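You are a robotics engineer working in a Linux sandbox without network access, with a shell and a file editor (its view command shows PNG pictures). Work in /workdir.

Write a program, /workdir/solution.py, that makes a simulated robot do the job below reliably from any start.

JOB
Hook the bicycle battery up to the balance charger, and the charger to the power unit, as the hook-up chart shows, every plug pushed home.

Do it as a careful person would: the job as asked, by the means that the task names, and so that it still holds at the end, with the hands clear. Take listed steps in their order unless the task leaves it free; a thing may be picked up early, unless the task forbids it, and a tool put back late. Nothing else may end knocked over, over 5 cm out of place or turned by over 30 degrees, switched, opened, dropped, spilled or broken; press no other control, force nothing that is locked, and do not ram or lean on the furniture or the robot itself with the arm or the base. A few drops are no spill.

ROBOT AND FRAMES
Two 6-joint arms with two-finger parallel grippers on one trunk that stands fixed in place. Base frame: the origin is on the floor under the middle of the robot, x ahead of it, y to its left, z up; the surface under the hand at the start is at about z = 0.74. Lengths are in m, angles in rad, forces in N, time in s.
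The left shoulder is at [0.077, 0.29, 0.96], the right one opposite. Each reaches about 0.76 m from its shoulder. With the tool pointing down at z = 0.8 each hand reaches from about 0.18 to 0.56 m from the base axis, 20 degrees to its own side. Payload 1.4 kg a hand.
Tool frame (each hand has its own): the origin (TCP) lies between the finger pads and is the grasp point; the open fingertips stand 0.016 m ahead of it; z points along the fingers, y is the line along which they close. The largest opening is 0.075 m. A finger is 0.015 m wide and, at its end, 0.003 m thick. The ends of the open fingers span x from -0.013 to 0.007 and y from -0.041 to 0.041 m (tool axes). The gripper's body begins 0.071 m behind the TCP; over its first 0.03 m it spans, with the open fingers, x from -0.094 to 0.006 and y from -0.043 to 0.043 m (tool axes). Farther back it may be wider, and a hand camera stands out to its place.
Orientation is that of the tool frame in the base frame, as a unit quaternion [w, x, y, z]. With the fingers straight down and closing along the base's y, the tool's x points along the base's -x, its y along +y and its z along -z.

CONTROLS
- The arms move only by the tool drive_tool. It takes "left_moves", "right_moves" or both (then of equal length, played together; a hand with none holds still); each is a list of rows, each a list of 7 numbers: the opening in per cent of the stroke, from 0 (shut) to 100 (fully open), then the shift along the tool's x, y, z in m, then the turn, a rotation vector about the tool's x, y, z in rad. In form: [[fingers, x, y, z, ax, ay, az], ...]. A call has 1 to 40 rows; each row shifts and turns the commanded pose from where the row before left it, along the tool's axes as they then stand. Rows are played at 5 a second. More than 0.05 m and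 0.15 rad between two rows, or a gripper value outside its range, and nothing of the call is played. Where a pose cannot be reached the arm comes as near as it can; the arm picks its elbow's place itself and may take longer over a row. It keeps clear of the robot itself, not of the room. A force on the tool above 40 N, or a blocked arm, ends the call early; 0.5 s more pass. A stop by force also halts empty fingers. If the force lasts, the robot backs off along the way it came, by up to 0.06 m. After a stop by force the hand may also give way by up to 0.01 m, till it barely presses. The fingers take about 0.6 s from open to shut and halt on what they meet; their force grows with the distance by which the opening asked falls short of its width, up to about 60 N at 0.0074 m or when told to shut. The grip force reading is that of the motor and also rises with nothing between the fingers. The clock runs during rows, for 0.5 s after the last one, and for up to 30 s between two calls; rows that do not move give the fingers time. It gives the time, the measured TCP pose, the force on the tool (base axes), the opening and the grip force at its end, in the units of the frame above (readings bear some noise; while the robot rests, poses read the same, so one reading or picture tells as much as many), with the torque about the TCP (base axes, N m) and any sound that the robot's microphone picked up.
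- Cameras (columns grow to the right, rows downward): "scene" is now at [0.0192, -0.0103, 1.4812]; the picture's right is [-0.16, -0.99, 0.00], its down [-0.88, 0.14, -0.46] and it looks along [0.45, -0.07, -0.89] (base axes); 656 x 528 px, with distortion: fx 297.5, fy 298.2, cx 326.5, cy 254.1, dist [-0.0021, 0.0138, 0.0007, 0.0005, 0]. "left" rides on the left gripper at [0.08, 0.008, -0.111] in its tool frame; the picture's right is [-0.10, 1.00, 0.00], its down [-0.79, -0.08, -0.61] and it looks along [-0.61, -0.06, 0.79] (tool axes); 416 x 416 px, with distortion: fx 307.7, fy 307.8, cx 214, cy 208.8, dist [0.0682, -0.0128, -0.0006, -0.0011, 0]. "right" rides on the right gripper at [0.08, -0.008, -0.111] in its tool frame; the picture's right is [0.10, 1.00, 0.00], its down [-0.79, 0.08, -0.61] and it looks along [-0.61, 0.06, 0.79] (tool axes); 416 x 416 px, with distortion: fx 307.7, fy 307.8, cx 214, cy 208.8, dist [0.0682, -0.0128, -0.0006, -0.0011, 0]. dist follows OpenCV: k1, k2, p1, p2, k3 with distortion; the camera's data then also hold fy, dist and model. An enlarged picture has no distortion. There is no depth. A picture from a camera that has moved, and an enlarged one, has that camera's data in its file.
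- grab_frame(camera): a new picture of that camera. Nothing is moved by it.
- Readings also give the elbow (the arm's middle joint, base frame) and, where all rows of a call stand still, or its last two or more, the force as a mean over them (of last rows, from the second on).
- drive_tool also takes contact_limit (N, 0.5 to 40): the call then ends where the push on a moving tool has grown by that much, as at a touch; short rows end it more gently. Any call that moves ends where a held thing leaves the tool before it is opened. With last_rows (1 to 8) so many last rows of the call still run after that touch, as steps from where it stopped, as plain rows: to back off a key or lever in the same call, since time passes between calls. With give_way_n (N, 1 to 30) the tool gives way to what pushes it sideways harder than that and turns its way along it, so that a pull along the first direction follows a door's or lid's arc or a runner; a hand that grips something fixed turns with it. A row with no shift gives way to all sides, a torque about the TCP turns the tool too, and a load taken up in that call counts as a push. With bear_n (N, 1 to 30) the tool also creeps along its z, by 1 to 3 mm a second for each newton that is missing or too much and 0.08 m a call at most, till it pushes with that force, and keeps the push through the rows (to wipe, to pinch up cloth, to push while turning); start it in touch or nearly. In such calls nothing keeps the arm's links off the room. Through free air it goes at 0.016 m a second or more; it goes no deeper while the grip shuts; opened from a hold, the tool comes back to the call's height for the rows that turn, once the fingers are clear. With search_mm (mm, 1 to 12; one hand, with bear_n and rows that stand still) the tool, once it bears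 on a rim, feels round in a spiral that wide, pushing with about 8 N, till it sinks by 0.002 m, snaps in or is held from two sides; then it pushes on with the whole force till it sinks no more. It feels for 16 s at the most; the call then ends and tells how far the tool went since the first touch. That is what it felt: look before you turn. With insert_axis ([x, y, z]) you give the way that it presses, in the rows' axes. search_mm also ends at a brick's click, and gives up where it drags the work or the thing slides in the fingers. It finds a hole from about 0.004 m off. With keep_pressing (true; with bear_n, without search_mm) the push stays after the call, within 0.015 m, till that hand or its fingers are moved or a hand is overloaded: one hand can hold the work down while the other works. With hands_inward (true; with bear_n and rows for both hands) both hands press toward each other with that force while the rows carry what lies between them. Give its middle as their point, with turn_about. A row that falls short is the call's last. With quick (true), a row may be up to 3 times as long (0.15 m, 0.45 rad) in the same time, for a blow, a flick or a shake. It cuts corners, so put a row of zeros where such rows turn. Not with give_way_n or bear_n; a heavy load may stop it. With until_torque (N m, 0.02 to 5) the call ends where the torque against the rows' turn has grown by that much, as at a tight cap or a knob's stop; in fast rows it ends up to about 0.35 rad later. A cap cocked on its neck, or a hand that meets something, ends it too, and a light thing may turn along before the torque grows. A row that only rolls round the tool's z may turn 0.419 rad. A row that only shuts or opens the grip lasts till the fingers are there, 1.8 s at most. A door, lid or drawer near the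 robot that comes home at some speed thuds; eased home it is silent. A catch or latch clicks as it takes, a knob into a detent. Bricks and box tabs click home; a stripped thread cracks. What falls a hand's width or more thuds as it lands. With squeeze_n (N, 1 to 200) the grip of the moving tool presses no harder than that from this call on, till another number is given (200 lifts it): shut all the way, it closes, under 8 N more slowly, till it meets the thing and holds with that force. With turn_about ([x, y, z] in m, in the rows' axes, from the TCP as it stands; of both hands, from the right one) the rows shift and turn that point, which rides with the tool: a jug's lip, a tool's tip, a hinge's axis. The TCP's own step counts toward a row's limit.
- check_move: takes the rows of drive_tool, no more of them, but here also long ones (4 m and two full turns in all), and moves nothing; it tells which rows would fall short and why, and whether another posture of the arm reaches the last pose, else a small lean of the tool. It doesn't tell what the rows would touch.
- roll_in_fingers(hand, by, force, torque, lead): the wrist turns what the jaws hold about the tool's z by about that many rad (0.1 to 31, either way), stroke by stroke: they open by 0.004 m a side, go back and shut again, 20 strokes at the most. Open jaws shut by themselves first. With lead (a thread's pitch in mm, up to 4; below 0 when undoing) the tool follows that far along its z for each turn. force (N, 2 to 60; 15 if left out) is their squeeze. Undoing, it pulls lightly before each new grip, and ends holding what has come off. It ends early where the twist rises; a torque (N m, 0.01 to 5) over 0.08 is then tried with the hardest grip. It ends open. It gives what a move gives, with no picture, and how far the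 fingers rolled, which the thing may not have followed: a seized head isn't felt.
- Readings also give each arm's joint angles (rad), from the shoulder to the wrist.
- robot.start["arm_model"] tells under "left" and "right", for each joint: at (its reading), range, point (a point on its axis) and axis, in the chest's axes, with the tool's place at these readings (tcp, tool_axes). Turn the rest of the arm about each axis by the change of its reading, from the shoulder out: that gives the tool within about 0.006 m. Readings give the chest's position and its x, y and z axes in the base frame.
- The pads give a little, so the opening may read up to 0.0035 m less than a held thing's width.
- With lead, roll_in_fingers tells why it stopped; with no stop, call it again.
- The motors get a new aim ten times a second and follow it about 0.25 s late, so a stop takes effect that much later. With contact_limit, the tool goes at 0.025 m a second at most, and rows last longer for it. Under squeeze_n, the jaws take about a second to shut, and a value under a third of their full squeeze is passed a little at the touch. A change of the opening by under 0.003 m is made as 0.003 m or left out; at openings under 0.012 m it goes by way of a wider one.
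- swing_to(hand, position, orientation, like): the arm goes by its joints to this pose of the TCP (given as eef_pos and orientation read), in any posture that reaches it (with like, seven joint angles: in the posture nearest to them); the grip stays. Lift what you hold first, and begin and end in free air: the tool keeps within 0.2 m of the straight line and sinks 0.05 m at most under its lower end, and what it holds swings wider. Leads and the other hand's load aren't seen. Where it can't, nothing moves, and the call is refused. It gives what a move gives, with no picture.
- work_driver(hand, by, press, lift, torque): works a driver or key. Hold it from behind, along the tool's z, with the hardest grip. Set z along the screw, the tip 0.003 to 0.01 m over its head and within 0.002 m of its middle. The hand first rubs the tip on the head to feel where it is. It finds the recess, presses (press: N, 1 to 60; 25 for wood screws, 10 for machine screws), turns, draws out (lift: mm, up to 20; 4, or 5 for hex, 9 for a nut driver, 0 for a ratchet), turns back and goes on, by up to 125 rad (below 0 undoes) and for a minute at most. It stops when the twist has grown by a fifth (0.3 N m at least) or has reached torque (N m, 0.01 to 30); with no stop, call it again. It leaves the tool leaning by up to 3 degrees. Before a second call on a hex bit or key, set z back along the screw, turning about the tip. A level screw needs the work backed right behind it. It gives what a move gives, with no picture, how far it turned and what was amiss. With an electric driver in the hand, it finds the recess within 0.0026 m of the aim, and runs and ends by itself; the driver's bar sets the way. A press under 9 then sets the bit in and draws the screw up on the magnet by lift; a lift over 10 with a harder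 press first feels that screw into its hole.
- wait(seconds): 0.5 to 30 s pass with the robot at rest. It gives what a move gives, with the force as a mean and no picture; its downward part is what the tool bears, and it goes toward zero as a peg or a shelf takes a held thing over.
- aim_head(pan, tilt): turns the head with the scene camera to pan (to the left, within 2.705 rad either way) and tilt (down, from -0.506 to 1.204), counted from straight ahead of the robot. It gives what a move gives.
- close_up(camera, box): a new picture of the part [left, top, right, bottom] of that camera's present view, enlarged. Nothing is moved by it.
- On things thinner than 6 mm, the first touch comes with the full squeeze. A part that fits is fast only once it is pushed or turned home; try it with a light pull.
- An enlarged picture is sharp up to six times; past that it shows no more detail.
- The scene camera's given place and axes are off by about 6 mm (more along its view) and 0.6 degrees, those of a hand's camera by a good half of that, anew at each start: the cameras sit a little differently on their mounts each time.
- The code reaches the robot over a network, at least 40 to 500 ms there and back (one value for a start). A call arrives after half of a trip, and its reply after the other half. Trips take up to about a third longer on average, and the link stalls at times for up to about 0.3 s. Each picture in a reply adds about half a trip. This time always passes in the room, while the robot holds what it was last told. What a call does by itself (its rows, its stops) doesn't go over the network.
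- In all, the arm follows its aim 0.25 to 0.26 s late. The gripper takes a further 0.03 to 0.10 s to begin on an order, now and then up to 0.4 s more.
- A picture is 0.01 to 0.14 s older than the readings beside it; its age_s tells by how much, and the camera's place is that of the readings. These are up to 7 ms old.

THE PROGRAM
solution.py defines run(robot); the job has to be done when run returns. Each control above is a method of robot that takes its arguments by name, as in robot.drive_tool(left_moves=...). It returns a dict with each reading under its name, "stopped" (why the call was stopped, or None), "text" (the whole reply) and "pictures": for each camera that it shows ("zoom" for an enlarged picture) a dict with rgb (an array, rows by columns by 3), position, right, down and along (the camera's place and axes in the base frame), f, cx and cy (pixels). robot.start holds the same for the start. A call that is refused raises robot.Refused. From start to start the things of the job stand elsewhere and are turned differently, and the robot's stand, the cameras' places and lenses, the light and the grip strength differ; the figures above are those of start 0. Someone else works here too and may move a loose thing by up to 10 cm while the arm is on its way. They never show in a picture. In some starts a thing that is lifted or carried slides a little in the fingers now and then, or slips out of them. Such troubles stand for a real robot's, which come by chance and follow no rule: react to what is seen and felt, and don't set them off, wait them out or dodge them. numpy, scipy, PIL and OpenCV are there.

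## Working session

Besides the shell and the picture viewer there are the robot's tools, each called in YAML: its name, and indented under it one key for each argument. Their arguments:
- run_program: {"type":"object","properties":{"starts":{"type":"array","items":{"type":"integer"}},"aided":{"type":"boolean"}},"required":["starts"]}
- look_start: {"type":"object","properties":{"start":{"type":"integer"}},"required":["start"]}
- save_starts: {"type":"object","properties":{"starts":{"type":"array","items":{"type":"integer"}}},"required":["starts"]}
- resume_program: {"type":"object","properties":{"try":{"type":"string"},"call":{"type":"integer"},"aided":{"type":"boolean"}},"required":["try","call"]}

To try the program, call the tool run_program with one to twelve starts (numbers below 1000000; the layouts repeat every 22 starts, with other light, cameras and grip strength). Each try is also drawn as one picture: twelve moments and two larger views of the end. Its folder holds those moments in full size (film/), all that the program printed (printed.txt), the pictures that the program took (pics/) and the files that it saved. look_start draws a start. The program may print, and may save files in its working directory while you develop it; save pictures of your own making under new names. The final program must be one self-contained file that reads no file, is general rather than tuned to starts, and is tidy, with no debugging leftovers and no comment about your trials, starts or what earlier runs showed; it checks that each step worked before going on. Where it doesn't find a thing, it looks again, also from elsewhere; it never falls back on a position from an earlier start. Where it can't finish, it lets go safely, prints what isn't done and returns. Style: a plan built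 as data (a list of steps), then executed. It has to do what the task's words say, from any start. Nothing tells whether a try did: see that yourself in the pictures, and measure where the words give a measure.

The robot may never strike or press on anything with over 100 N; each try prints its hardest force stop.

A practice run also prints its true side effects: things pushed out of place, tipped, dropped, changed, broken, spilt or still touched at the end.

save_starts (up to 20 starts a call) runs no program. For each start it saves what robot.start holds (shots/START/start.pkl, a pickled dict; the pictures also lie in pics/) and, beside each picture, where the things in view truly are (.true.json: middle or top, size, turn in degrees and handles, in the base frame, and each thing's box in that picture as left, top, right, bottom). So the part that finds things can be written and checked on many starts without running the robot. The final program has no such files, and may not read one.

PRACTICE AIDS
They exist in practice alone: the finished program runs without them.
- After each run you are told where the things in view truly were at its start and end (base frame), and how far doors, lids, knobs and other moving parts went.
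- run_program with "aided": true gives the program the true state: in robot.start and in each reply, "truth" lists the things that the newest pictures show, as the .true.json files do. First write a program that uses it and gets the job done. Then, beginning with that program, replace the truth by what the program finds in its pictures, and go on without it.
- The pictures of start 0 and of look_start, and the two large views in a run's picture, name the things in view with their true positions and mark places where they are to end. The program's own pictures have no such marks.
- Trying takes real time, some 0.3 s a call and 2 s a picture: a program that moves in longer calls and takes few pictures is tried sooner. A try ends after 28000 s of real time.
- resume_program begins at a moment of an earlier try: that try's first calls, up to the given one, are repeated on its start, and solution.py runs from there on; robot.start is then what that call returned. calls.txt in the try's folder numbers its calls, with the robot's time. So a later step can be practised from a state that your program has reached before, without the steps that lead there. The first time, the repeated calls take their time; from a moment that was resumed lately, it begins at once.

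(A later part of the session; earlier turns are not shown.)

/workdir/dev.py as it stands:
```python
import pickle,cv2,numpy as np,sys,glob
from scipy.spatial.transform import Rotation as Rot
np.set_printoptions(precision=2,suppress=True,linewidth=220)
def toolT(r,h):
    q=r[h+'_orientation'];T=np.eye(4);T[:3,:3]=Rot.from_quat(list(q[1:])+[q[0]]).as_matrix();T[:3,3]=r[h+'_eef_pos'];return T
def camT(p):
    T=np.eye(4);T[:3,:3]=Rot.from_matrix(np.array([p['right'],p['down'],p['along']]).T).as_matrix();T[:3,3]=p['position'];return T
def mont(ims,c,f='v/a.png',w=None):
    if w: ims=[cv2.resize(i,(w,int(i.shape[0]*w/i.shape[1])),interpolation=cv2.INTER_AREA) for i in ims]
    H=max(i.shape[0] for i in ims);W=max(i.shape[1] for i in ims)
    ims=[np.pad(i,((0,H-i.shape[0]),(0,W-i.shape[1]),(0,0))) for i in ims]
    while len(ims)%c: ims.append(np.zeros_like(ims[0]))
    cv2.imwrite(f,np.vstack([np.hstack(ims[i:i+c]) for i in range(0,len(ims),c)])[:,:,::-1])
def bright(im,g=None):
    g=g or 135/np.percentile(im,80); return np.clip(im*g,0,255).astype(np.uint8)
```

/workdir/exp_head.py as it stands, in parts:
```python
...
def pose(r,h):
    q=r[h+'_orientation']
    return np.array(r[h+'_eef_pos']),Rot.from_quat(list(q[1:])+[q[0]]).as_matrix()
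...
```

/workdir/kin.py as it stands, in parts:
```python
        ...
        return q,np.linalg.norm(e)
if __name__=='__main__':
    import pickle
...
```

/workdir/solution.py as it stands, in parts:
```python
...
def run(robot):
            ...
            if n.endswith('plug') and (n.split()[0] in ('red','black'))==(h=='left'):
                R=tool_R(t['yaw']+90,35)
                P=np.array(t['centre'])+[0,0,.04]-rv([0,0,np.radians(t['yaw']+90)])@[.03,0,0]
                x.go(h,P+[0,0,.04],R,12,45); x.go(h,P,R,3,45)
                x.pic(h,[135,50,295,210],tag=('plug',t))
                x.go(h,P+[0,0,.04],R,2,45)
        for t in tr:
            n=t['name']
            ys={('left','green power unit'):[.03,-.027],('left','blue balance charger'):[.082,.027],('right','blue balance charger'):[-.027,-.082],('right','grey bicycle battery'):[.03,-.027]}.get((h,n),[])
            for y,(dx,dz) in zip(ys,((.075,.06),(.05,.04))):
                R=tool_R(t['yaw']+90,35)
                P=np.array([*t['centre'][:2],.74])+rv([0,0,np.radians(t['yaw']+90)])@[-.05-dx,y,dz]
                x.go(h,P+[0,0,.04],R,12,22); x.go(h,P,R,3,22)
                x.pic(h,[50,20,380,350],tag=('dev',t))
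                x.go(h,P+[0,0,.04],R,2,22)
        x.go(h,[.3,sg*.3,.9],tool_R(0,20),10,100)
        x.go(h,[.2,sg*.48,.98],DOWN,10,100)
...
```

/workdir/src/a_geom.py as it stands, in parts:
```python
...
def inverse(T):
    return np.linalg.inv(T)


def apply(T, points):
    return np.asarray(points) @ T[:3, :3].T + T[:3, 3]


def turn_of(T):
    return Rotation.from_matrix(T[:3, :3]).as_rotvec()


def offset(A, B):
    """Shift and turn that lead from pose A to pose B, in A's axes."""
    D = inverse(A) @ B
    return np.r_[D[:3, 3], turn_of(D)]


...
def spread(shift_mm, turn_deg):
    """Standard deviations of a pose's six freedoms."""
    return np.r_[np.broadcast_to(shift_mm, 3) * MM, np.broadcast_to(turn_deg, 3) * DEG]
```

View /workdir/v/a.png

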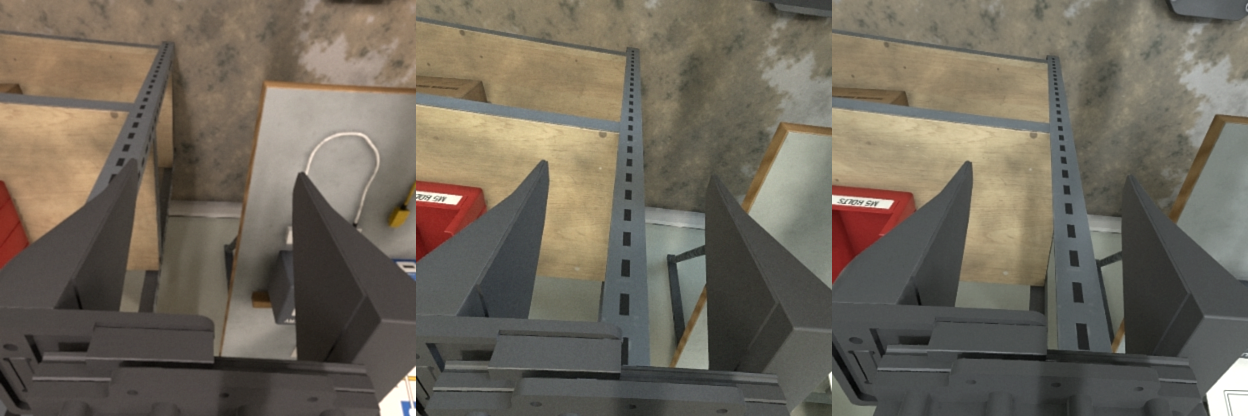

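```bash
cd /workdir
cat > src/b_shapes.py <<'E'


# ---------------------------------------------------------------- shapes
# A shape is a list of convex parts (tint, points). A later part hides the outline of an
# earlier one, and parts of one tint merge. A tint weighs red, green and blue so that the
# sum is higher inside the part than around it.

TINTS = {
    "red": (1.0, -0.5, -0.5),
    "yellow": (0.5, 0.5, -1.0),
    "brass": (0.1, 1.2, -1.3),
    "white": (0.5, 0.5, 0.5),
    "black": (-0.33, -0.33, -0.33),
    "green": (-1.5, 2.0, -0.5),
    "blue": (-1.2, 0.0, 1.2),
    "grey": (-1.4, -0.4, 1.0),
}


def block(x, y, z, rounding=0.0):
    """Points of a box with rounded edges, from its three ranges in mm."""
    ways = np.array([w for w in itertools.product((-1, 0, 1), repeat=3) if any(w)], float)
    ways /= np.linalg.norm(ways, axis=1, keepdims=True)
    corners = np.array(list(itertools.product(*[(a + rounding, b - rounding) for a, b in (x, y, z)])))
    return np.unique((corners[:, None] + rounding * ways).reshape(-1, 3), axis=0) * MM


def lathe(sides, *rings):
    """Points of a prism along x, from rings (x, radius) in mm."""
    angles = (np.arange(sides) + 0.5) * 2 * np.pi / sides
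    return np.array([(x, r * np.cos(a), r * np.sin(a)) for x, r in rings for a in angles]) * MM


class Plug:
    """A kind of plug. Its frame sits on the body's front face, x along the pin, z up."""

    def __init__(self, colour, length, width, nose):
        self.colour = colour
        self.length, self.width, self.nose = length * MM, width * MM, nose[0] * MM
        self.round = len(nose) == 2
        if self.round:
            self.shape = [("brass", lathe(16, (0, nose[1] / 2), (nose[0] - 1.5, nose[1] / 2), (nose[0], 1))),
                          (colour, lathe(8, (0, 6.5), (4 - length, 6.5), (-length, 4.5)))]
        else:
            y, z = nose[1] / 2, nose[2] / 2
            self.shape = [(colour, block((0, nose[0]), (-y, y), (-z, z))),
                          (colour, block((-length, 0), (-width / 2, width / 2), (-6, 6), 1.2))]
        self.shape += [("black", lathe(12, (-length, 3.6), (-length - 7, 2.7))),
                       (None, lathe(8, (-length - 7, 2.8), (-length - 14, 3.2)))]


PLUGS = {
    "red": Plug("red", 31, 12, nose=(14, 4)),
    "black": Plug("black", 31, 12, nose=(14, 4)),
    "yellow": Plug("yellow", 26, 18, nose=(8, 15, 8)),
    "white": Plug("white", 26, 21, nose=(7, 18, 5)),
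}
HOLES = {"yellow": (15.4, 8.3), "white": (19.0, 5.6)}
SOCKET_HEIGHT = 18.0


class Device:
    """A box with sockets. Its frame is on the bench under the middle of its front, x inward."""

    def __init__(self, tint, width, height, sockets):
        self.width, self.height = width * MM, height * MM
        self.sockets = {colour: pose((0, y * MM, SOCKET_HEIGHT * MM)) for colour, y in sockets.items()}
        self.shape = [(tint, block((0, 100), (-width / 2, width / 2), (0, height), 4.0))]
        for colour, socket in self.sockets.items():
            self.shape.append((colour, apply(socket, block((0, 0), (-15.8, 15.8), (-10.9, 10.9)))))
            if colour in HOLES:
                y, z = np.array(HOLES[colour]) / 2
                hole = block((0, 0), (-y, y), (-z, z))
            else:
                hole = lathe(20, (0, 2.6))
            self.shape.append(("hole", apply(socket, hole)))


TINTS["hole"] = TINTS["black"]
DEVICES = {
    "power unit": Device("green", 130, 70, {"red": 29.0, "black": -27.8}),
    "charger": Device("blue", 230, 42, {"red": 81.9, "black": 27.3, "yellow": -27.3, "white": -81.9}),
    "battery": Device("grey", 140, 80, {"yellow": 28.4, "white": -28.4}),
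}


def hand_shape(gap):
    """The fingertips, the fingers and the gripper's body in the tool frame."""
    tip = [(6, 0, 16), (-6, 0, 16), (6, 2.2, 16.2), (6, 3.1, 14.7), (6, 6.7, -5), (6, 0, -5), (-23.5, 0, -5)]
    root = [(6, 6.7, -5), (6, 0, -5), (-23.5, 0, -5), (-50, -0.5, -38), (7, 25, -54), (7, 28, -71),
            (7, 0, -71), (-90, 0, -71)]
    parts = []
    for tint, points in (("black", tip), (None, root)):
        finger = np.array(points) * MM + (0, gap / 2, 0)
        parts += [(tint, finger), (tint, finger * (1, -1, 1))]
    return parts + [(None, block((-94, 7), (-55, 55), (-110, -62)))]
E
cat > src/c_vision.py <<'E'


# ---------------------------------------------------------------- vision

def camera_pose(picture):
    axes = np.column_stack([picture["right"], picture["down"], picture["along"]])
    return pose(picture["position"], Rotation.from_matrix(axes).as_rotvec())


class View:
    """A picture without distortion, its camera's pose, and the pixels known to be covered."""

    def __init__(self, rgb, focal, centre, camera):
        self.rgb = cv2.GaussianBlur(rgb.astype(np.float32), (0, 0), 0.7)
        self.focal, self.centre, self.camera = focal, np.array(centre, float), camera
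        self.covered = np.zeros(rgb.shape[:2], np.uint8)
        self.maps = {}

    def project(self, points):
        local = apply(inverse(self.camera), points)
        return self.centre + self.focal * local[..., :2] / np.maximum(local[..., 2:], 0.01)

    def cover(self, shape, T, margin=1.0 * MM):
        """Marks the pixels that this shape takes up."""
        for _, points in shape:
            points = apply(T, points)
            hull = cv2.convexHull(self.project(points).round().astype(np.int32))
            width = 2 * margin * self.focal / np.linalg.norm(points.mean(0) - self.camera[:3, 3])
            cv2.fillConvexPoly(self.covered, hull, 1)
            cv2.polylines(self.covered, [hull], True, 1, int(width) + 1)

    def shows(self, pixels):
        u, v = pixels.round().astype(int).T
        rows, columns = self.covered.shape
        inside = (u > 2) & (v > 2) & (u < columns - 3) & (v < rows - 3)
        return inside & (self.covered[v.clip(0, rows - 1), u.clip(0, columns - 1)] == 0)

    def outline(self, shape, T, spacing):
        """Samples along the shape's outline: points in its frame, pixels, outward normals, tints."""
        hulls = []
        for _, points in shape:
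            pixels = self.project(apply(T, points))
            order = cv2.convexHull(pixels.astype(np.float32), returnPoints=False)[:, 0]
            sides = np.roll(pixels[order], -1, 0) - pixels[order]
            lengths = np.linalg.norm(sides, axis=1) + 1e-9
            hulls.append((points[order], pixels[order], sides[:, ::-1] * (1, -1) / lengths[:, None], lengths))
        samples = []
        for i, (tint, _) in enumerate(shape):
            if tint is None:
                continue
            corners, _, normals, lengths = hulls[i]
            ends = np.cumsum(lengths)
            count = int(np.clip(ends[-1] / spacing, 8, 160))
            way = (np.arange(count) + 0.5) * ends[-1] / count
            side = np.searchsorted(ends, way)
            rest = ((ends[side] - way) / lengths[side])[:, None]
            points = rest * corners[side] + (1 - rest) * np.roll(corners, -1, 0)[side]
            pixels = self.project(apply(T, points))
            free = np.ones(count, bool)
            for j, (other, _) in enumerate(shape):
                if j > i or (j < i and other == tint):
                    free &= ((pixels[:, None] - hulls[j][1]) * hulls[j][2]).sum(2).max(1) > 1.0
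            samples.append((points[free], pixels[free], normals[side][free], np.full(free.sum(), tint, object)))
        return [np.concatenate(column) for column in zip(*samples)]

    def edge_maps(self, tint, cell):
        """For 16 directions, how clearly an edge of this tint passes near each cell of the picture."""
        if (tint, cell) not in self.maps:
            small = cv2.resize(self.rgb, None, fx=1 / cell, fy=1 / cell, interpolation=cv2.INTER_AREA)
            value = small @ np.float32(TINTS[tint])
            light = cv2.blur(small.mean(2), (3, 3)) + 10
            slope = [cv2.Sobel(value, -1, *d, scale=-0.25) / light for d in ((1, 0), (0, 1))]
            size = np.hypot(*slope) + 1e-6
            covered = cv2.resize(self.covered, small.shape[1::-1], interpolation=cv2.INTER_NEAREST) > 0
            maps = []
            for angle in np.arange(16) * np.pi / 8:
                agreement = np.maximum(slope[0] * np.cos(angle) + slope[1] * np.sin(angle), 0) / size
                clear = (size ** 2 / (size ** 2 + 0.18 ** 2) * agreement ** 4).astype(np.float32)
                clear[covered] = 0.25
                maps.append(0.7 * cv2.dilate(clear, np.ones((3, 3))) + 0.3 * clear)
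            self.maps[tint, cell] = maps
        return self.maps[tint, cell]

    def search(self, shape, guesses, reach, cell):
        """Slides each guessed pose across the view by up to reach. Gives (score, pose), best first."""
        found = []
        for T in guesses:
            metres = cell * apply(inverse(self.camera), T[:3, 3])[2] / self.focal
            r = int(np.clip(reach / metres, 1, 90))
            _, pixels, normals, tints = self.outline(shape, T, 2 * cell)
            directions = np.round(np.arctan2(normals[:, 1], normals[:, 0]) * 8 / np.pi).astype(int) % 16
            score = np.zeros((2 * r + 1, 2 * r + 1), np.float32)
            for (u, v), direction, tint in zip((pixels // cell).astype(int) - r, directions, tints):
                part = self.edge_maps(tint, cell)[direction][max(v, 0):max(v + 2 * r + 1, 0),
                                                             max(u, 0):max(u + 2 * r + 1, 0)]
                score[max(-v, 0):, max(-u, 0):][:part.shape[0], :part.shape[1]] += part - 0.25
            v, u = np.unravel_index(score.argmax(), score.shape)
            shift = self.camera[:3, :2] @ (u - r, v - r) * metres
            found.append((score[v, u] / len(pixels) + 0.25, pose(shift) @ T))
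        return sorted(found, key=lambda item: -item[0])

    def edges_near(self, pixels, normals, tints, window):
        """Distance along each normal to the likeliest edge of its tint, and that edge's clearness."""
        steps = np.arange(-int(2 * window) - 3, int(2 * window) + 4)
        along = normals[:, ::-1] * (1, -1)
        colours = 0
        for aside in (-1.5, 0, 1.5):
            grid = ((pixels + aside * along)[:, None] + steps[:, None] * normals[:, None]).astype(np.float32)
            colours = colours + cv2.remap(self.rgb, grid, None, cv2.INTER_LINEAR,
                                          borderMode=cv2.BORDER_REPLICATE) / 3
        value = (colours * np.array([TINTS[t] for t in tints])[:, None]).sum(2)
        drop = value[:, :-2] - value[:, 2:]
        before, here, after = drop[:, :-2], drop[:, 1:-1], drop[:, 2:]
        contrast = np.maximum(here, 0) / (colours.mean(2)[:, 2:-2] + 10)
        clear = contrast ** 2 / (contrast ** 2 + 0.15 ** 2) * (here >= before) * (here > after)
        best = np.arange(len(pixels)), (clear * np.exp(-0.5 * (steps[2:-2] / window) ** 2)).argmax(1)
        bend = np.minimum(before[best] - 2 * here[best] + after[best], -1e-6)
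        return steps[2:-2][best[1]] + np.clip(0.5 * (before[best] - after[best]) / bend, -0.5, 0.5), clear[best]

    def fit(self, shape, T, prior, sigma, windows=(6, 4, 3, 2, 1.5, 1.5)):
        """Lays the outline on the picture's edges. Gives the share of it that fits, and the pose."""
        share = 0.0
        for window in windows:
            samples = self.outline(shape, T, 3)
            points, pixels, normals, tints = [column[self.shows(samples[1])] for column in samples]
            if len(points) < 12:
                return 0.0, T
            distance, clear = self.edges_near(pixels, normals, tints, window)
            edges = pixels + distance[:, None] * normals

            def misses(trial):
                return ((self.project(apply(trial, points)) - edges) * normals).sum(1)

            slopes = np.column_stack([(misses(T @ pose(d[:3], d[3:])) - misses(T)) / 1e-5
                                      for d in np.eye(6) * 1e-5])
            for _ in range(4):
                miss = misses(T)
                weighted = slopes.T * (clear ** 2 / (1 + (miss / (0.6 * window)) ** 2) ** 2)
                step = -np.linalg.solve(weighted @ slopes + np.diag(sigma ** -2.0),
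                                        weighted @ miss - offset(T, prior) / sigma ** 2)
                T = T @ pose(step[:3], step[3:])
            share = np.mean((abs(misses(T)) < 1.3) & (clear > 0.25))
        return share, T
E
cat > lib.py <<'E'
import glob
for _f in sorted(glob.glob('/workdir/src/*.py')): exec(compile(open(_f).read(),_f,'exec'))
from dev import *
def overlay(v,items,scale=1,txt=''):
    im=bright(v.rgb); im[v.covered>0]=(im[v.covered>0]*.7+(0,0,40)).astype(np.uint8)
    im=cv2.resize(im,None,fx=scale,fy=scale,interpolation=cv2.INTER_CUBIC)
    for shape,T,col in items:
        _,px,n,t=v.outline(shape,T,4)
        for p in px[v.shows(px)]:
            u,w=((p+.5)*scale-.5).round().astype(int); im[w,u]=col
            if scale>1: im[w:w+2,u:u+2]=col
    cv2.putText(im,txt,(3,14),0,.45,(255,255,0),1)
    return im
def mkview(p,cam=None): return View(p['rgb'],p['f'],(p['cx'],p['cy']),camera_pose(p) if cam is None else cam)
MOUNT={'left':np.array([[-0.0972, -0.7867, -0.6097, 0.0803], [0.9953, -0.0769, -0.0595, 0.0078], [-0.0001, -0.6125, 0.7904, -0.1107], [0.0, 0.0, 0.0, 1.0]]),'right':np.array([[0.0974, -0.7867, -0.6096, 0.0803], [0.9952, 0.0772, 0.0594, -0.0078], [0.0003, -0.6125, 0.7905, -0.1103], [0.0, 0.0, 0.0, 1.0]])}
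for _m in MOUNT.values(): _m[:3,:3]=Rot.from_matrix(_m[:3,:3]).as_matrix()
DN={'green power unit':'power unit','blue balance charger':'charger','grey bicycle battery':'battery'}
def true_dev(t): return pose((*t['centre'][:2],.74),(0,0,np.radians(t['yaw']+90)))@pose((-.05,0,0))
def true_plug(t):
    k=PLUGS[t['name'].split()[0]]
    return pose(t['centre'],(0,0,np.radians(t['yaw']+90)))@pose(((k.length-k.nose)/2,0,0))
E
cat > t1.py <<'E'
from lib import *
import time
ims=[];ims2=[];ims3=[];DS=[]
for s in range(11):
    L=pickle.load(open(f'runs/007_start{s}/log.pkl','rb'));mount={}
    for e in L:
        if e[0]!='pic' or e[1]=='scene': continue
        h=e[1];gap=e[3][h+'_finger_gap'];W=toolT(e[3],h)
        if e[5] in('fing100','fing35'):
            v=mkview(e[2],MOUNT[h]);sh=hand_shape(gap)
            sc,T=v.search(sh,[pose(MOUNT[h][:3,2]*d) for d in np.arange(-.008,.009,.002)],.012,2)[0]
            q,T=v.fit(sh,T,pose(),spread(5,.3));mount[h]=inverse(T)@MOUNT[h]
            print(s,h,e[5],'%.2f %.2f'%(sc,q),offset(pose(),T)[:3]*1e3,offset(pose(),T)[3:]/DEG);DS.append(('fing',s,h,e[2],MOUNT[h],T,gap,q))
            if s<2: ims.append(overlay(v,[(sh,T,(0,255,0))]))
        else:
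            v=mkview(e[2],W@mount[h]);v.cover(hand_shape(gap),W);t=e[5][1]
            t0=time.time()
            if e[5][0]=='dev':
                sh=DEVICES[DN[t['name']]].shape;T0=true_dev(t)
                G=[v.camera@pose((0,0,d),(0,0,a*DEG))@inverse(v.camera)@T0 for d in (-.012,0,.012) for a in (-4,-2,0,2,4)]
                sc,T=v.search(sh,G,.03,4)[0]
                q,T=v.fit(sh,T,T0,spread(15,4),(10,8,6,4,3,2,1.5,1.5))
                ims2.append(overlay(v,[(sh,T,(0,255,0))],txt=f'{s} {sc:.2f} {q:.2f}'))
                Wt=T0@inverse(T)@W
                print(s,h,t['name'][:5],'%.2f %.2f'%(sc,q),'true-read',(Wt-W)[:3,3]*1e3,turn_of(Wt@inverse(W))/DEG)
            else:
                sh=PLUGS[t['name'].split()[0]].shape;T0=true_plug(t)
                G=[pose(v.camera[:3,2]*d)@T0@pose(turn=(0,0,a*DEG)) for d in (-.012,0,.012) for a in (-8,-4,0,4,8)]
                sc,T=v.search(sh,G,.03,4)[0]
                q,T=v.fit(sh,T,T0,spread(15,4))
                ims3.append(overlay(v,[(sh,T,(0,255,0))],txt=f'{s} {sc:.2f} {q:.2f}'))
            DS.append((e[5][0],s,h,e[2],v.camera,T,gap,q,t,W,e[3]))
mont(ims[:4]+ims2[:8],4);mont(ims3[:8]+ims3[16:24:2],4,'v/b.png')
pickle.dump(DS,open('ds1.pkl','wb'))
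E
python3 t1.py | head -72
```

```text
0 left fing100 0.77 0.94 [-0.05  1.68  1.78] [-0.05 -0.   -0.05]
0 left fing35 0.42 0.54 [-0.42  1.74  1.9 ] [ 0.01 -0.    0.02]
0 left green 0.71 0.60 true-read [-1.24  5.06 -2.69] [-0.85 -6.69 -2.47]
0 left green 0.67 0.52 true-read [-4.91  2.56  2.95] [ 0.93 -3.91 -1.31]
0 left blue  0.63 0.80 true-read [-5.6  -1.92  2.3 ] [ 0.12 -3.96  0.6 ]
0 left blue  0.71 0.81 true-read [-5.35 -1.82  2.46] [-0.03 -3.94  0.61]
0 right fing100 0.60 0.76 [-0.37 -1.76 -3.45] [-0.07 -0.04  0.18]
0 right fing35 0.60 0.67 [-0.38 -1.75 -3.06] [0.18 0.05 0.  ]
0 right blue  0.79 0.78 true-read [-7.66  4.18  3.56] [-0.12 -4.02  2.88]
0 right blue  0.62 0.85 true-read [-4.94  2.93  4.39] [-0.03 -4.11  4.07]
0 right grey  0.65 0.73 true-read [-9.54 -0.19  6.46] [-0.07 -4.61  4.66]
0 right grey  0.68 0.73 true-read [-1.64 -1.03  9.24] [-0.95 -0.68  3.9 ]
1 left fing100 0.88 0.99 [-0.2   0.    0.26] [-0.18 -0.03  0.11]
1 left fing35 0.70 0.85 [-0.08  0.04 -0.13] [-0.18  0.04  0.06]
1 left green 0.59 0.66 true-read [  0.49   8.99 -19.88] [ 1.67  2.27 -7.1 ]
1 left green 0.56 0.62 true-read [ -4.57  12.41 -19.74] [ 3.37 -2.24 -5.21]
1 left blue  0.46 0.69 true-read [ -1.75  20.43 -26.39] [ 6.3  -4.72 -3.9 ]
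1 left blue  0.50 0.79 true-read [  4.65  22.07 -15.59] [ 6.3   4.02 -4.08]
1 right fing100 0.69 0.83 [-5.21 -1.4   3.47] [ 0.15  0.01 -0.02]
1 right fing35 0.59 0.68 [-4.8  -1.37  2.57] [ 0.09  0.03 -0.07]
1 right blue  0.71 0.80 true-read [ -0.25 -15.35 -14.74] [-2.21  2.96  1.42]
1 right blue  0.53 0.75 true-read [ -1.27 -11.61 -19.53] [-1.31 -3.73  1.79]
1 right grey  0.63 0.60 true-read [ -8.03  -8.99 -17.71] [ 0.49 -1.62  3.67]
1 right grey  0.61 0.66 true-read [ -1.21  -5.33 -20.66] [ 1.55 -7.84  4.38]
2 left fing100 0.60 0.72 [-1.33  2.21 -6.51] [ 0.11 -0.08 -0.34]
2 left fing35 0.39 0.52 [-7.61  2.89  3.8 ] [-0.03  0.01 -0.01]
2 right fing100 0.61 0.83 [ 3.56 -0.76 -1.27] [ 0.14  0.01 -0.23]
2 right fing35 0.65 0.82 [ 3.55 -0.73 -1.64] [ 0.25  0.09 -0.15]
3 left fing100 0.49 0.49 [-11.03  -3.48  -2.15] [-0.15 -0.06  0.1 ]
3 left fing35 0.44 0.75 [-4.89 -3.38  5.06] [0.01 0.02 0.05]
3 left green 0.74 0.70 true-read [-5.81  6.25 -3.27] [ 1.01 -5.72 -6.14]
3 left green 0.74 0.57 true-read [-10.44   5.77  -0.59] [ 0.99 -7.11 -6.16]
3 left blue  0.66 0.81 true-read [-6.46  1.22  0.08] [ 1.62 -2.28 -3.51]
3 left blue  0.74 0.82 true-read [-6.42  0.35  1.71] [ 1.63 -2.25 -3.43]
3 right fing100 0.63 0.83 [3.25 1.68 1.42] [ 0.18 -0.07 -0.24]
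3 right fing35 0.55 0.70 [3.01 1.71 1.57] [ 0.07  0.04 -0.22]
3 right grey  0.39 0.70 true-read [ 1.79 -0.4  -9.4 ] [-0.72 -4.13  2.19]
3 right grey  0.48 0.72 true-read [-1.75  7.54  0.16] [-2.21 -1.39 -2.03]
3 right blue  0.56 0.78 true-read [-5.5   0.66 -6.25] [-1.43 -2.    1.42]
3 right blue  0.63 0.80 true-read [-6.42  0.65 -3.86] [-1.03 -2.21  2.03]
4 left fing100 0.76 0.86 [-1.42 -0.89  2.23] [-0.32  0.    0.24]
4 left fing35 0.36 0.43 [-0.64 -0.76  1.01] [-0.11 -0.01  0.15]
4 left blue  0.57 0.74 true-read [-1.74  7.83 -5.84] [-0.75 -0.48 -0.05]
4 left blue  0.65 0.76 true-read [-2.27  7.48 -5.06] [-0.04 -0.85  1.53]
4 left green 0.67 0.63 true-read [-2.06  5.48 -8.61] [-2.07 -3.19 -1.16]
4 left green 0.64 0.57 true-read [-6.87  5.24 -7.18] [-1.04 -5.93 -0.29]
4 right fing100 0.56 0.76 [-2.3   4.61  2.74] [ 0.16 -0.03 -0.12]
4 right fing35 0.69 0.90 [-2.38  4.6   2.56] [ 0.11  0.06 -0.16]
4 right grey  0.64 0.58 true-read [ -7.09  -1.91 -15.8 ] [-3.34 -4.07  3.08]
4 right grey  0.67 0.78 true-read [-0.84 -0.53 -5.49] [-0.91  5.78  5.21]
4 right blue  0.68 0.78 true-read [-0.88 -9.85 -8.72] [-3.94  0.83  3.74]
4 right blue  0.52 0.72 true-read [ -1.58  -7.21 -14.45] [-3.63 -5.82  3.72]
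5 left fing100 0.79 0.98 [ 3.29 -2.76 -6.28] [-0.13 -0.05 -0.04]
5 left fing35 0.63 0.81 [ 3.29 -2.7  -6.64] [-0.13  0.05 -0.  ]
5 left green 0.72 0.62 true-read [-1.17  4.79 -4.91] [-2.85 -3.85 -3.11]
5 left green 0.63 0.42 true-read [-4.35  5.19  0.64] [-2.36 -0.94 -1.72]
5 left blue  0.58 0.65 true-read [-4.02  7.89 -6.09] [-2.07 -3.28 -1.83]
5 left blue  0.65 0.74 true-read [-4.88  5.78 -1.97] [-1.18 -1.14  0.32]
5 right fing100 0.85 0.97 [1.09 0.89 0.85] [-0.11  0.06  0.19]
5 right fing35 0.67 0.80 [1.34 0.89 0.18] [-0.02  0.04  0.09]
5 right grey  0.69 0.69 true-read [-3.17 -3.52  7.1 ] [-0.18  0.5   1.79]
5 right grey  0.68 0.74 true-read [-0.72  0.33  4.63] [-0.85  1.01  1.28]
5 right blue  0.75 0.80 true-read [-5.03  1.62 -0.84] [-0.71 -3.28  0.44]
5 right blue  0.60 0.83 true-read [-3.01  1.22  0.13] [-0.22 -2.88  1.84]
6 left fing100 0.79 0.99 [ 0.59 -3.47 -2.79] [ 0.13 -0.05 -0.2 ]
6 left fing35 0.69 0.82 [ 0.59 -3.4  -3.08] [0.16 0.05 0.05]
6 left green 0.66 0.63 true-read [  0.61   4.74 -15.07] [ 0.47 -0.98 -2.33]
6 left green 0.65 0.43 true-read [-2.78  5.41 -7.82] [ 1.44  2.1  -0.96]
6 left blue  0.55 0.61 true-read [  1.27  12.67 -11.51] [ 2.96 -1.34 -1.46]
6 left blue  0.64 0.80 true-read [-0.07 10.21 -7.53] [3.96 0.46 0.62]
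6 right fing100 0.78 0.93 [-2.16  1.28  0.9 ] [-0.02  0.02  0.2 ]
6 right fing35 0.53 0.61 [-2.34  1.34  0.98] [0.08 0.08 0.01]Exception ignored on flushing sys.stdout:
BrokenPipeError: [Errno 32] Broken pipe
```

View /workdir/v/a.png

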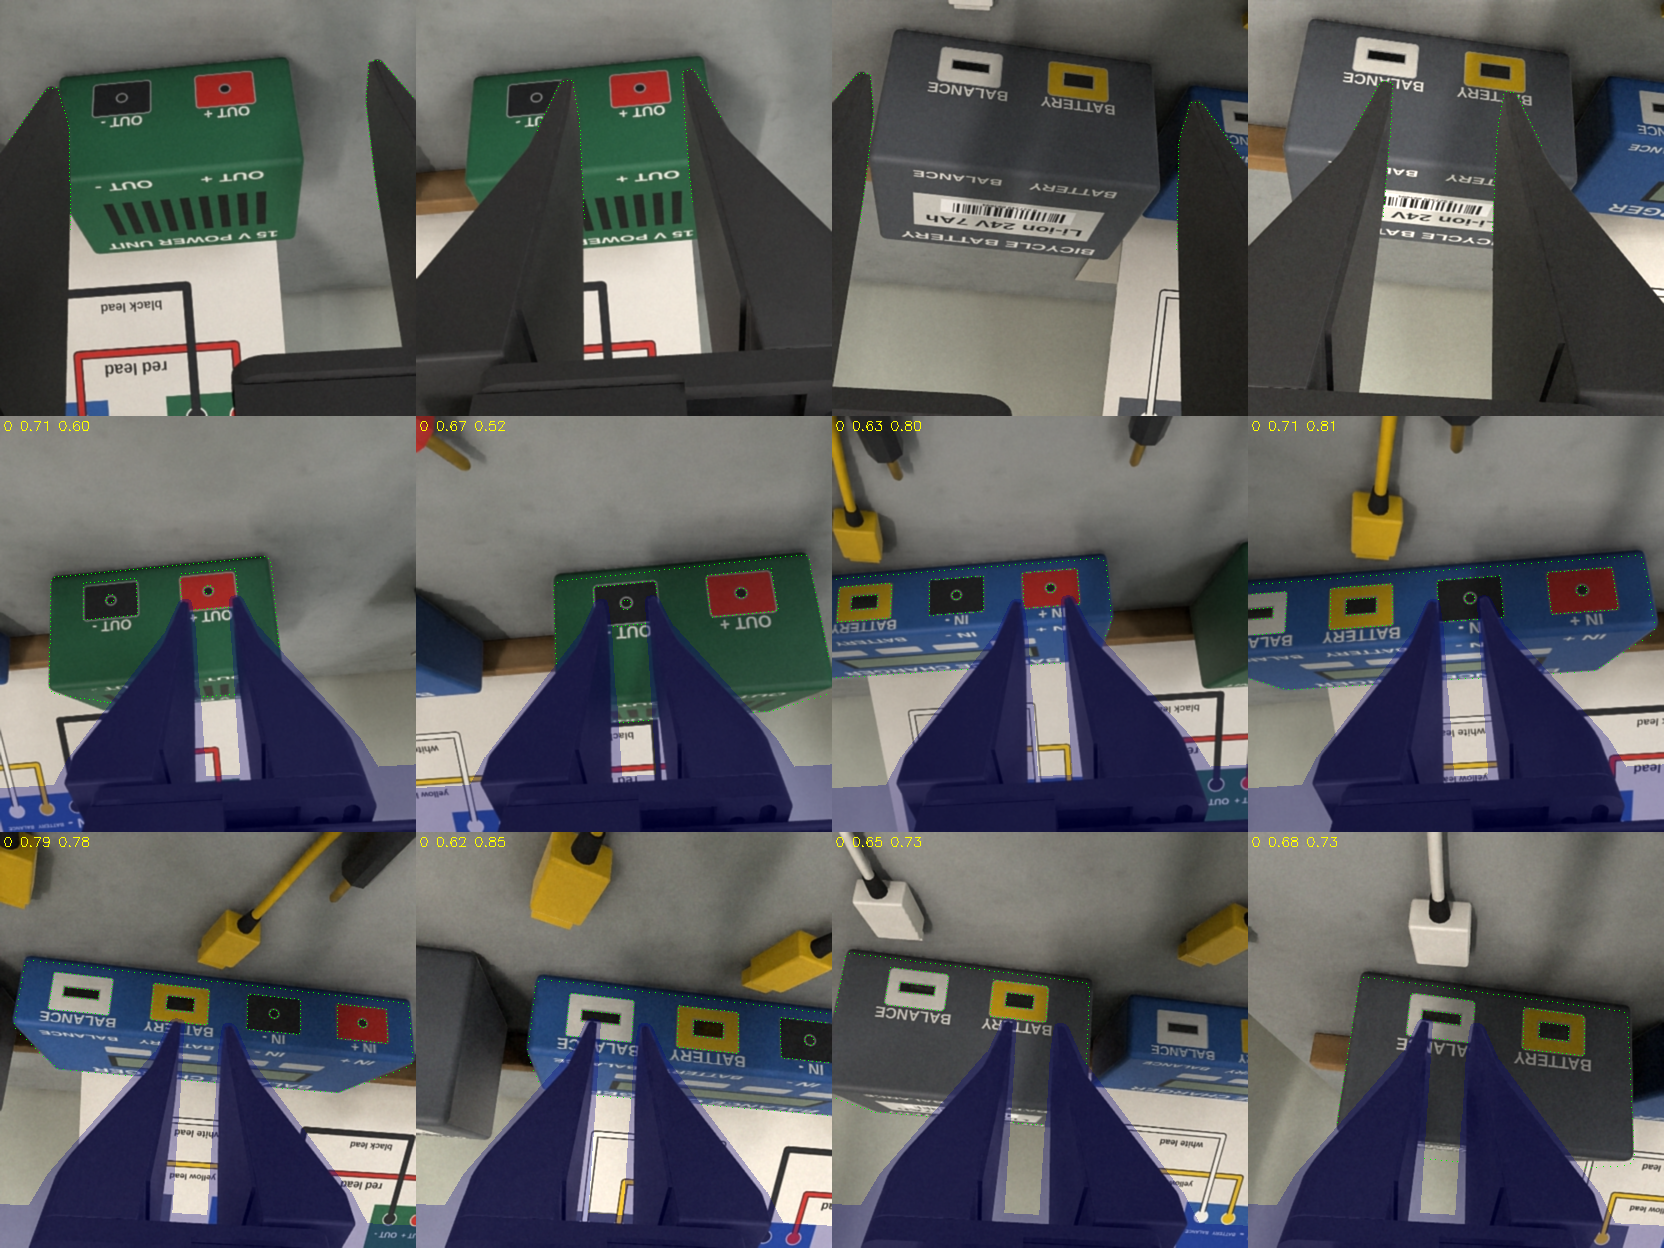

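```bash
cd /workdir; python3 t1.py > t1.out; cat > ba.py <<'E'
from lib import *
def hulldist(v,pts,T,E):
    px=v.project(apply(T,pts));o=cv2.convexHull(px.astype(np.float32),returnPoints=False)[:,0];c=px[o];sd=np.roll(c,-1,0)-c;l=np.linalg.norm(sd,axis=1);k=l>1e-2
    n=sd[k][:,::-1]*(1,-1)/l[k][:,None]
    return ((E[:,None]-c[k])*n).sum(2).max(1)
def ba(make,th,names,items,its=4,sig=None):
    th=np.array(th,float);th0=th.copy();sig=np.full(len(th),1.) if sig is None else np.array(sig,float)
    for it in range(its):
        H=np.diag(sig**-2);g=(th-th0)/sig**2;Q=[];win=[5,3,2,1.5,1.5,1.5][it];RS=[]
        sh=make(*th);shd=[make(*(th+d)) for d in np.eye(len(th))*.02]
        for I in items:
            v,T,T0,sg=I;q,T=v.fit(sh,T,T0,sg,(win,win));I[1]=T;Q.append(q)
            S=v.outline(sh,T,3);P,px,n,t=[c[v.shows(S[1])] for c in S]
            d,cl=v.edges_near(px,n,t,win);E=px+d[:,None]*n
            part=np.argmin([abs(hulldist(v,p,T,px))+10*(t!=tt) for tt,p in sh],0)
            def res(s,T):
                r=np.zeros(len(E))
                for j in set(part): r[part==j]=hulldist(v,s[j][1],T,E[part==j])
                return r
            r=res(sh,T);w=cl**2/(1+(r/(.6*win))**2)**2;RS.append(np.median(abs(r[cl>.3])))
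            A=np.column_stack([(res(s,T)-r)/.02 for s in shd]);B=np.column_stack([(res(sh,T@pose(d[:3],d[3:]))-r)/1e-5 for d in np.eye(6)*1e-5])
            C=np.linalg.inv((B.T*w)@B+np.diag(sg**-2));AB=(A.T*w)@B
            H+=(A.T*w)@A-AB@C@AB.T;g+=(A.T*w)@r-AB@C@((B.T*w)@r-offset(T,T0)/sg**2)
        th-=np.linalg.solve(H,g)
    print(len(items),'q %.2f min %.2f res %.2f'%(np.mean(Q),np.min(Q),np.mean(RS)),' '.join(f'{n}={a:.2f}' for n,a in zip(names.split(),th)))
    return th
def item(d,sg):
    v=mkview(d[3],d[4])
    if d[0]!='fing': v.cover(hand_shape(d[6]),d[9])
    return [v,d[5],d[5],sg]
if __name__=='__main__':
  DS=pickle.load(open('ds1.pkl','rb'))
  for full,n in DN.items():
    D=DEVICES[n];cols=list(D.sockets)
    def make(rd,z,*a):
        sh=[(D.shape[0][0],block((0,100),(-D.width*500,D.width*500),(0,D.height*1e3),rd))]
        for i,c in enumerate(cols):
            y,pw,ph,hw,hh=a[5*i:5*i+5];S=pose((0,y*MM,z*MM))
            sh+=[(c,apply(S,block((0,0),(-pw,pw),(-ph,ph)))),('hole',apply(S,block((0,0),(-hw,hw),(-hh,hh)) if c in HOLES else lathe(20,(0,hw))))]
        return sh
    th=[4,19.5];nm='rd z'
    for c in cols: th+=[D.sockets[c][1,3]*1e3,15.8,10.9,*(np.array(HOLES.get(c,(5.2,5.2)))/2)];nm+=f' |{c} pw ph hw hh'
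    ba(make,th,nm,[item(d,spread(15,4)) for d in DS if d[0]=='dev' and d[8]['name']==full][:24],5)
  def make(R,L,tl,tr,nl,nr,nt,r1,r2,rl):
    return [("brass", lathe(16, (0, nr), (nl - nt, nr), (nl, 1))),(col, lathe(8, (0, R), (tl - L, R), (-L, tr))),("black", lathe(12, (-L, r1), (-L - rl, r2))),(None, lathe(8, (-L - rl, 2.8), (-L - 14, 3.2)))]
  for col in('red','black'):
    ba(make,[6.5,31,4,4.5,14,2,1.5,3.6,2.7,7],'R L tl tr nl nr nt r1 r2 rl',[item(d,spread(15,4)) for d in DS if d[0]=='plug' and d[8]['name'].startswith(col)],5,[.001]+[1]*9)
  def make(W,Hh,L,rd,nl,nw,nh,r1,r2,rl):
    return [(col, block((0,nl),(-nw/2,nw/2),(-nh/2,nh/2))),(col, block((-L,0),(-W/2,W/2),(-Hh/2,Hh/2),rd)),("black", lathe(12, (-L, r1), (-L - rl, r2))),(None, lathe(8, (-L - rl, 2.8), (-L - 14, 3.2)))]
  for col,a in(('yellow',[18,12,26,1.2,8,15,8]),('white',[21,12,26,1.2,7,18,5])):
    ba(make,a+[3.6,2.7,7],'W H L rd nl nw nh r1 r2 rl',[item(d,spread(15,4)) for d in DS if d[0]=='plug' and d[8]['name'].startswith(col)],5,[.001,.001]+[1]*8)
  def make(a,b,c,d,e,f,g,h):
    tip=[(6,0,16),(a,0,16),(6,b,c),(6,d,e),(6,f,-5),(6,0,-5),(g,h,-5)];fi=np.array(tip)*MM+(0,.0749/2,0)
    return [('black',fi),('black',fi*(1,-1,1))]+hand_shape(.0749)[2:]
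  ba(make,[-6,2.2,16.2,3.1,14.7,6.7,-23.5,0],'a b c d e f g h',[item(d,spread(5,.3)) for d in DS if d[0]=='fing' and d[6]>.07 and d[7]>.75],4)
  mont([overlay(item(d,0)[0],[(PLUGS[d[8]['name'].split()[0]].shape,d[5],(0,255,0))],txt='%d %.2f'%(d[1],d[7])) for d in sorted([d for d in DS if d[0]=='plug'],key=lambda d:d[7])[:12]],4,'v/b.png')
E
time python3 ba.py
```

```text
20 q 1.00 min 0.98 res 0.14 rd=4.27 z=20.32 |red=27.95 pw=15.54 ph=10.52 hw=2.04 hh=2.60 |black=-28.07 pw=15.07 ph=10.03 hw=1.89 hh=2.60
24 q 0.97 min 0.75 res 0.16 rd=4.24 z=20.33 |red=80.88 pw=15.95 ph=10.86 hw=2.02 hh=2.60 |black=26.81 pw=15.50 ph=10.41 hw=1.90 hh=2.60 |yellow=-27.21 pw=15.88 ph=10.78 hw=7.47 hh=3.84 |white=-81.18 pw=16.01 ph=10.94 hw=9.35 hh=2.65
18 q 0.90 min 0.82 res 0.22 rd=3.43 z=20.54 |yellow=28.11 pw=15.53 ph=10.39 hw=7.55 hh=3.87 |white=-28.21 pw=15.97 ph=10.78 hw=9.38 hh=2.61
22 q 0.98 min 0.92 res 0.12 R=6.50 L=30.68 tl=3.36 tr=4.41 nl=15.56 nr=1.59 nt=-0.03 r1=3.56 r2=2.62 rl=6.99
22 q 0.90 min 0.65 res 0.11 R=6.50 L=30.58 tl=4.30 tr=4.10 nl=14.26 nr=1.64 nt=1.38 r1=3.47 r2=2.77 rl=7.01Traceback (most recent call last):
  File "/workdir/ba.py", line 51, in <module>
    ba(make,a+[3.6,2.7,7],'W H L rd nl nw nh r1 r2 rl',[item(d,spread(15,4)) for d in DS if d[0]=='plug' and d[8]['name'].startswith(col)],5,[.001,.001]+[1]*8)
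    ~~^^^^^^^^^^^^^^^^^^^^^^^^^^^^^^^^^^^^^^^^^^^^^^^^^^^^^^^^^^^^^^^^^^^^^^^^^^^^^^^^^^^^^^^^^^^^^^^^^^^^^^^^^^^^^^^^^^^^^^^^^^^^^^^^^^^^^^^^^^^^^^^^^^^^^^^^^
  File "/workdir/ba.py", line 14, in ba
    d,cl=v.edges_near(px,n,t,win);E=px+d[:,None]*n
         ~~~~~~~~~~~~^^^^^^^^^^^^
  File "/workdir/src/c_vision.py", line 109, in edges_near
    colours = colours + cv2.remap(self.rgb, grid, None, cv2.INTER_LINEAR,
                        ~~~~~~~~~^^^^^^^^^^^^^^^^^^^^^^^^^^^^^^^^^^^^^^^^
                                  borderMode=cv2.BORDER_REPLICATE) / 3
                                  ^^^^^^^^^^^^^^^^^^^^^^^^^^^^^^^^
cv2.error: OpenCV(4.12.0) /io/opencv/modules/imgproc/src/imgwarp.cpp:1703: error: (-215:Assertion failed) !_map1.empty() in function 'remap'


real	0m8.209s
user	0m8.262s
sys	0m0.132s
```

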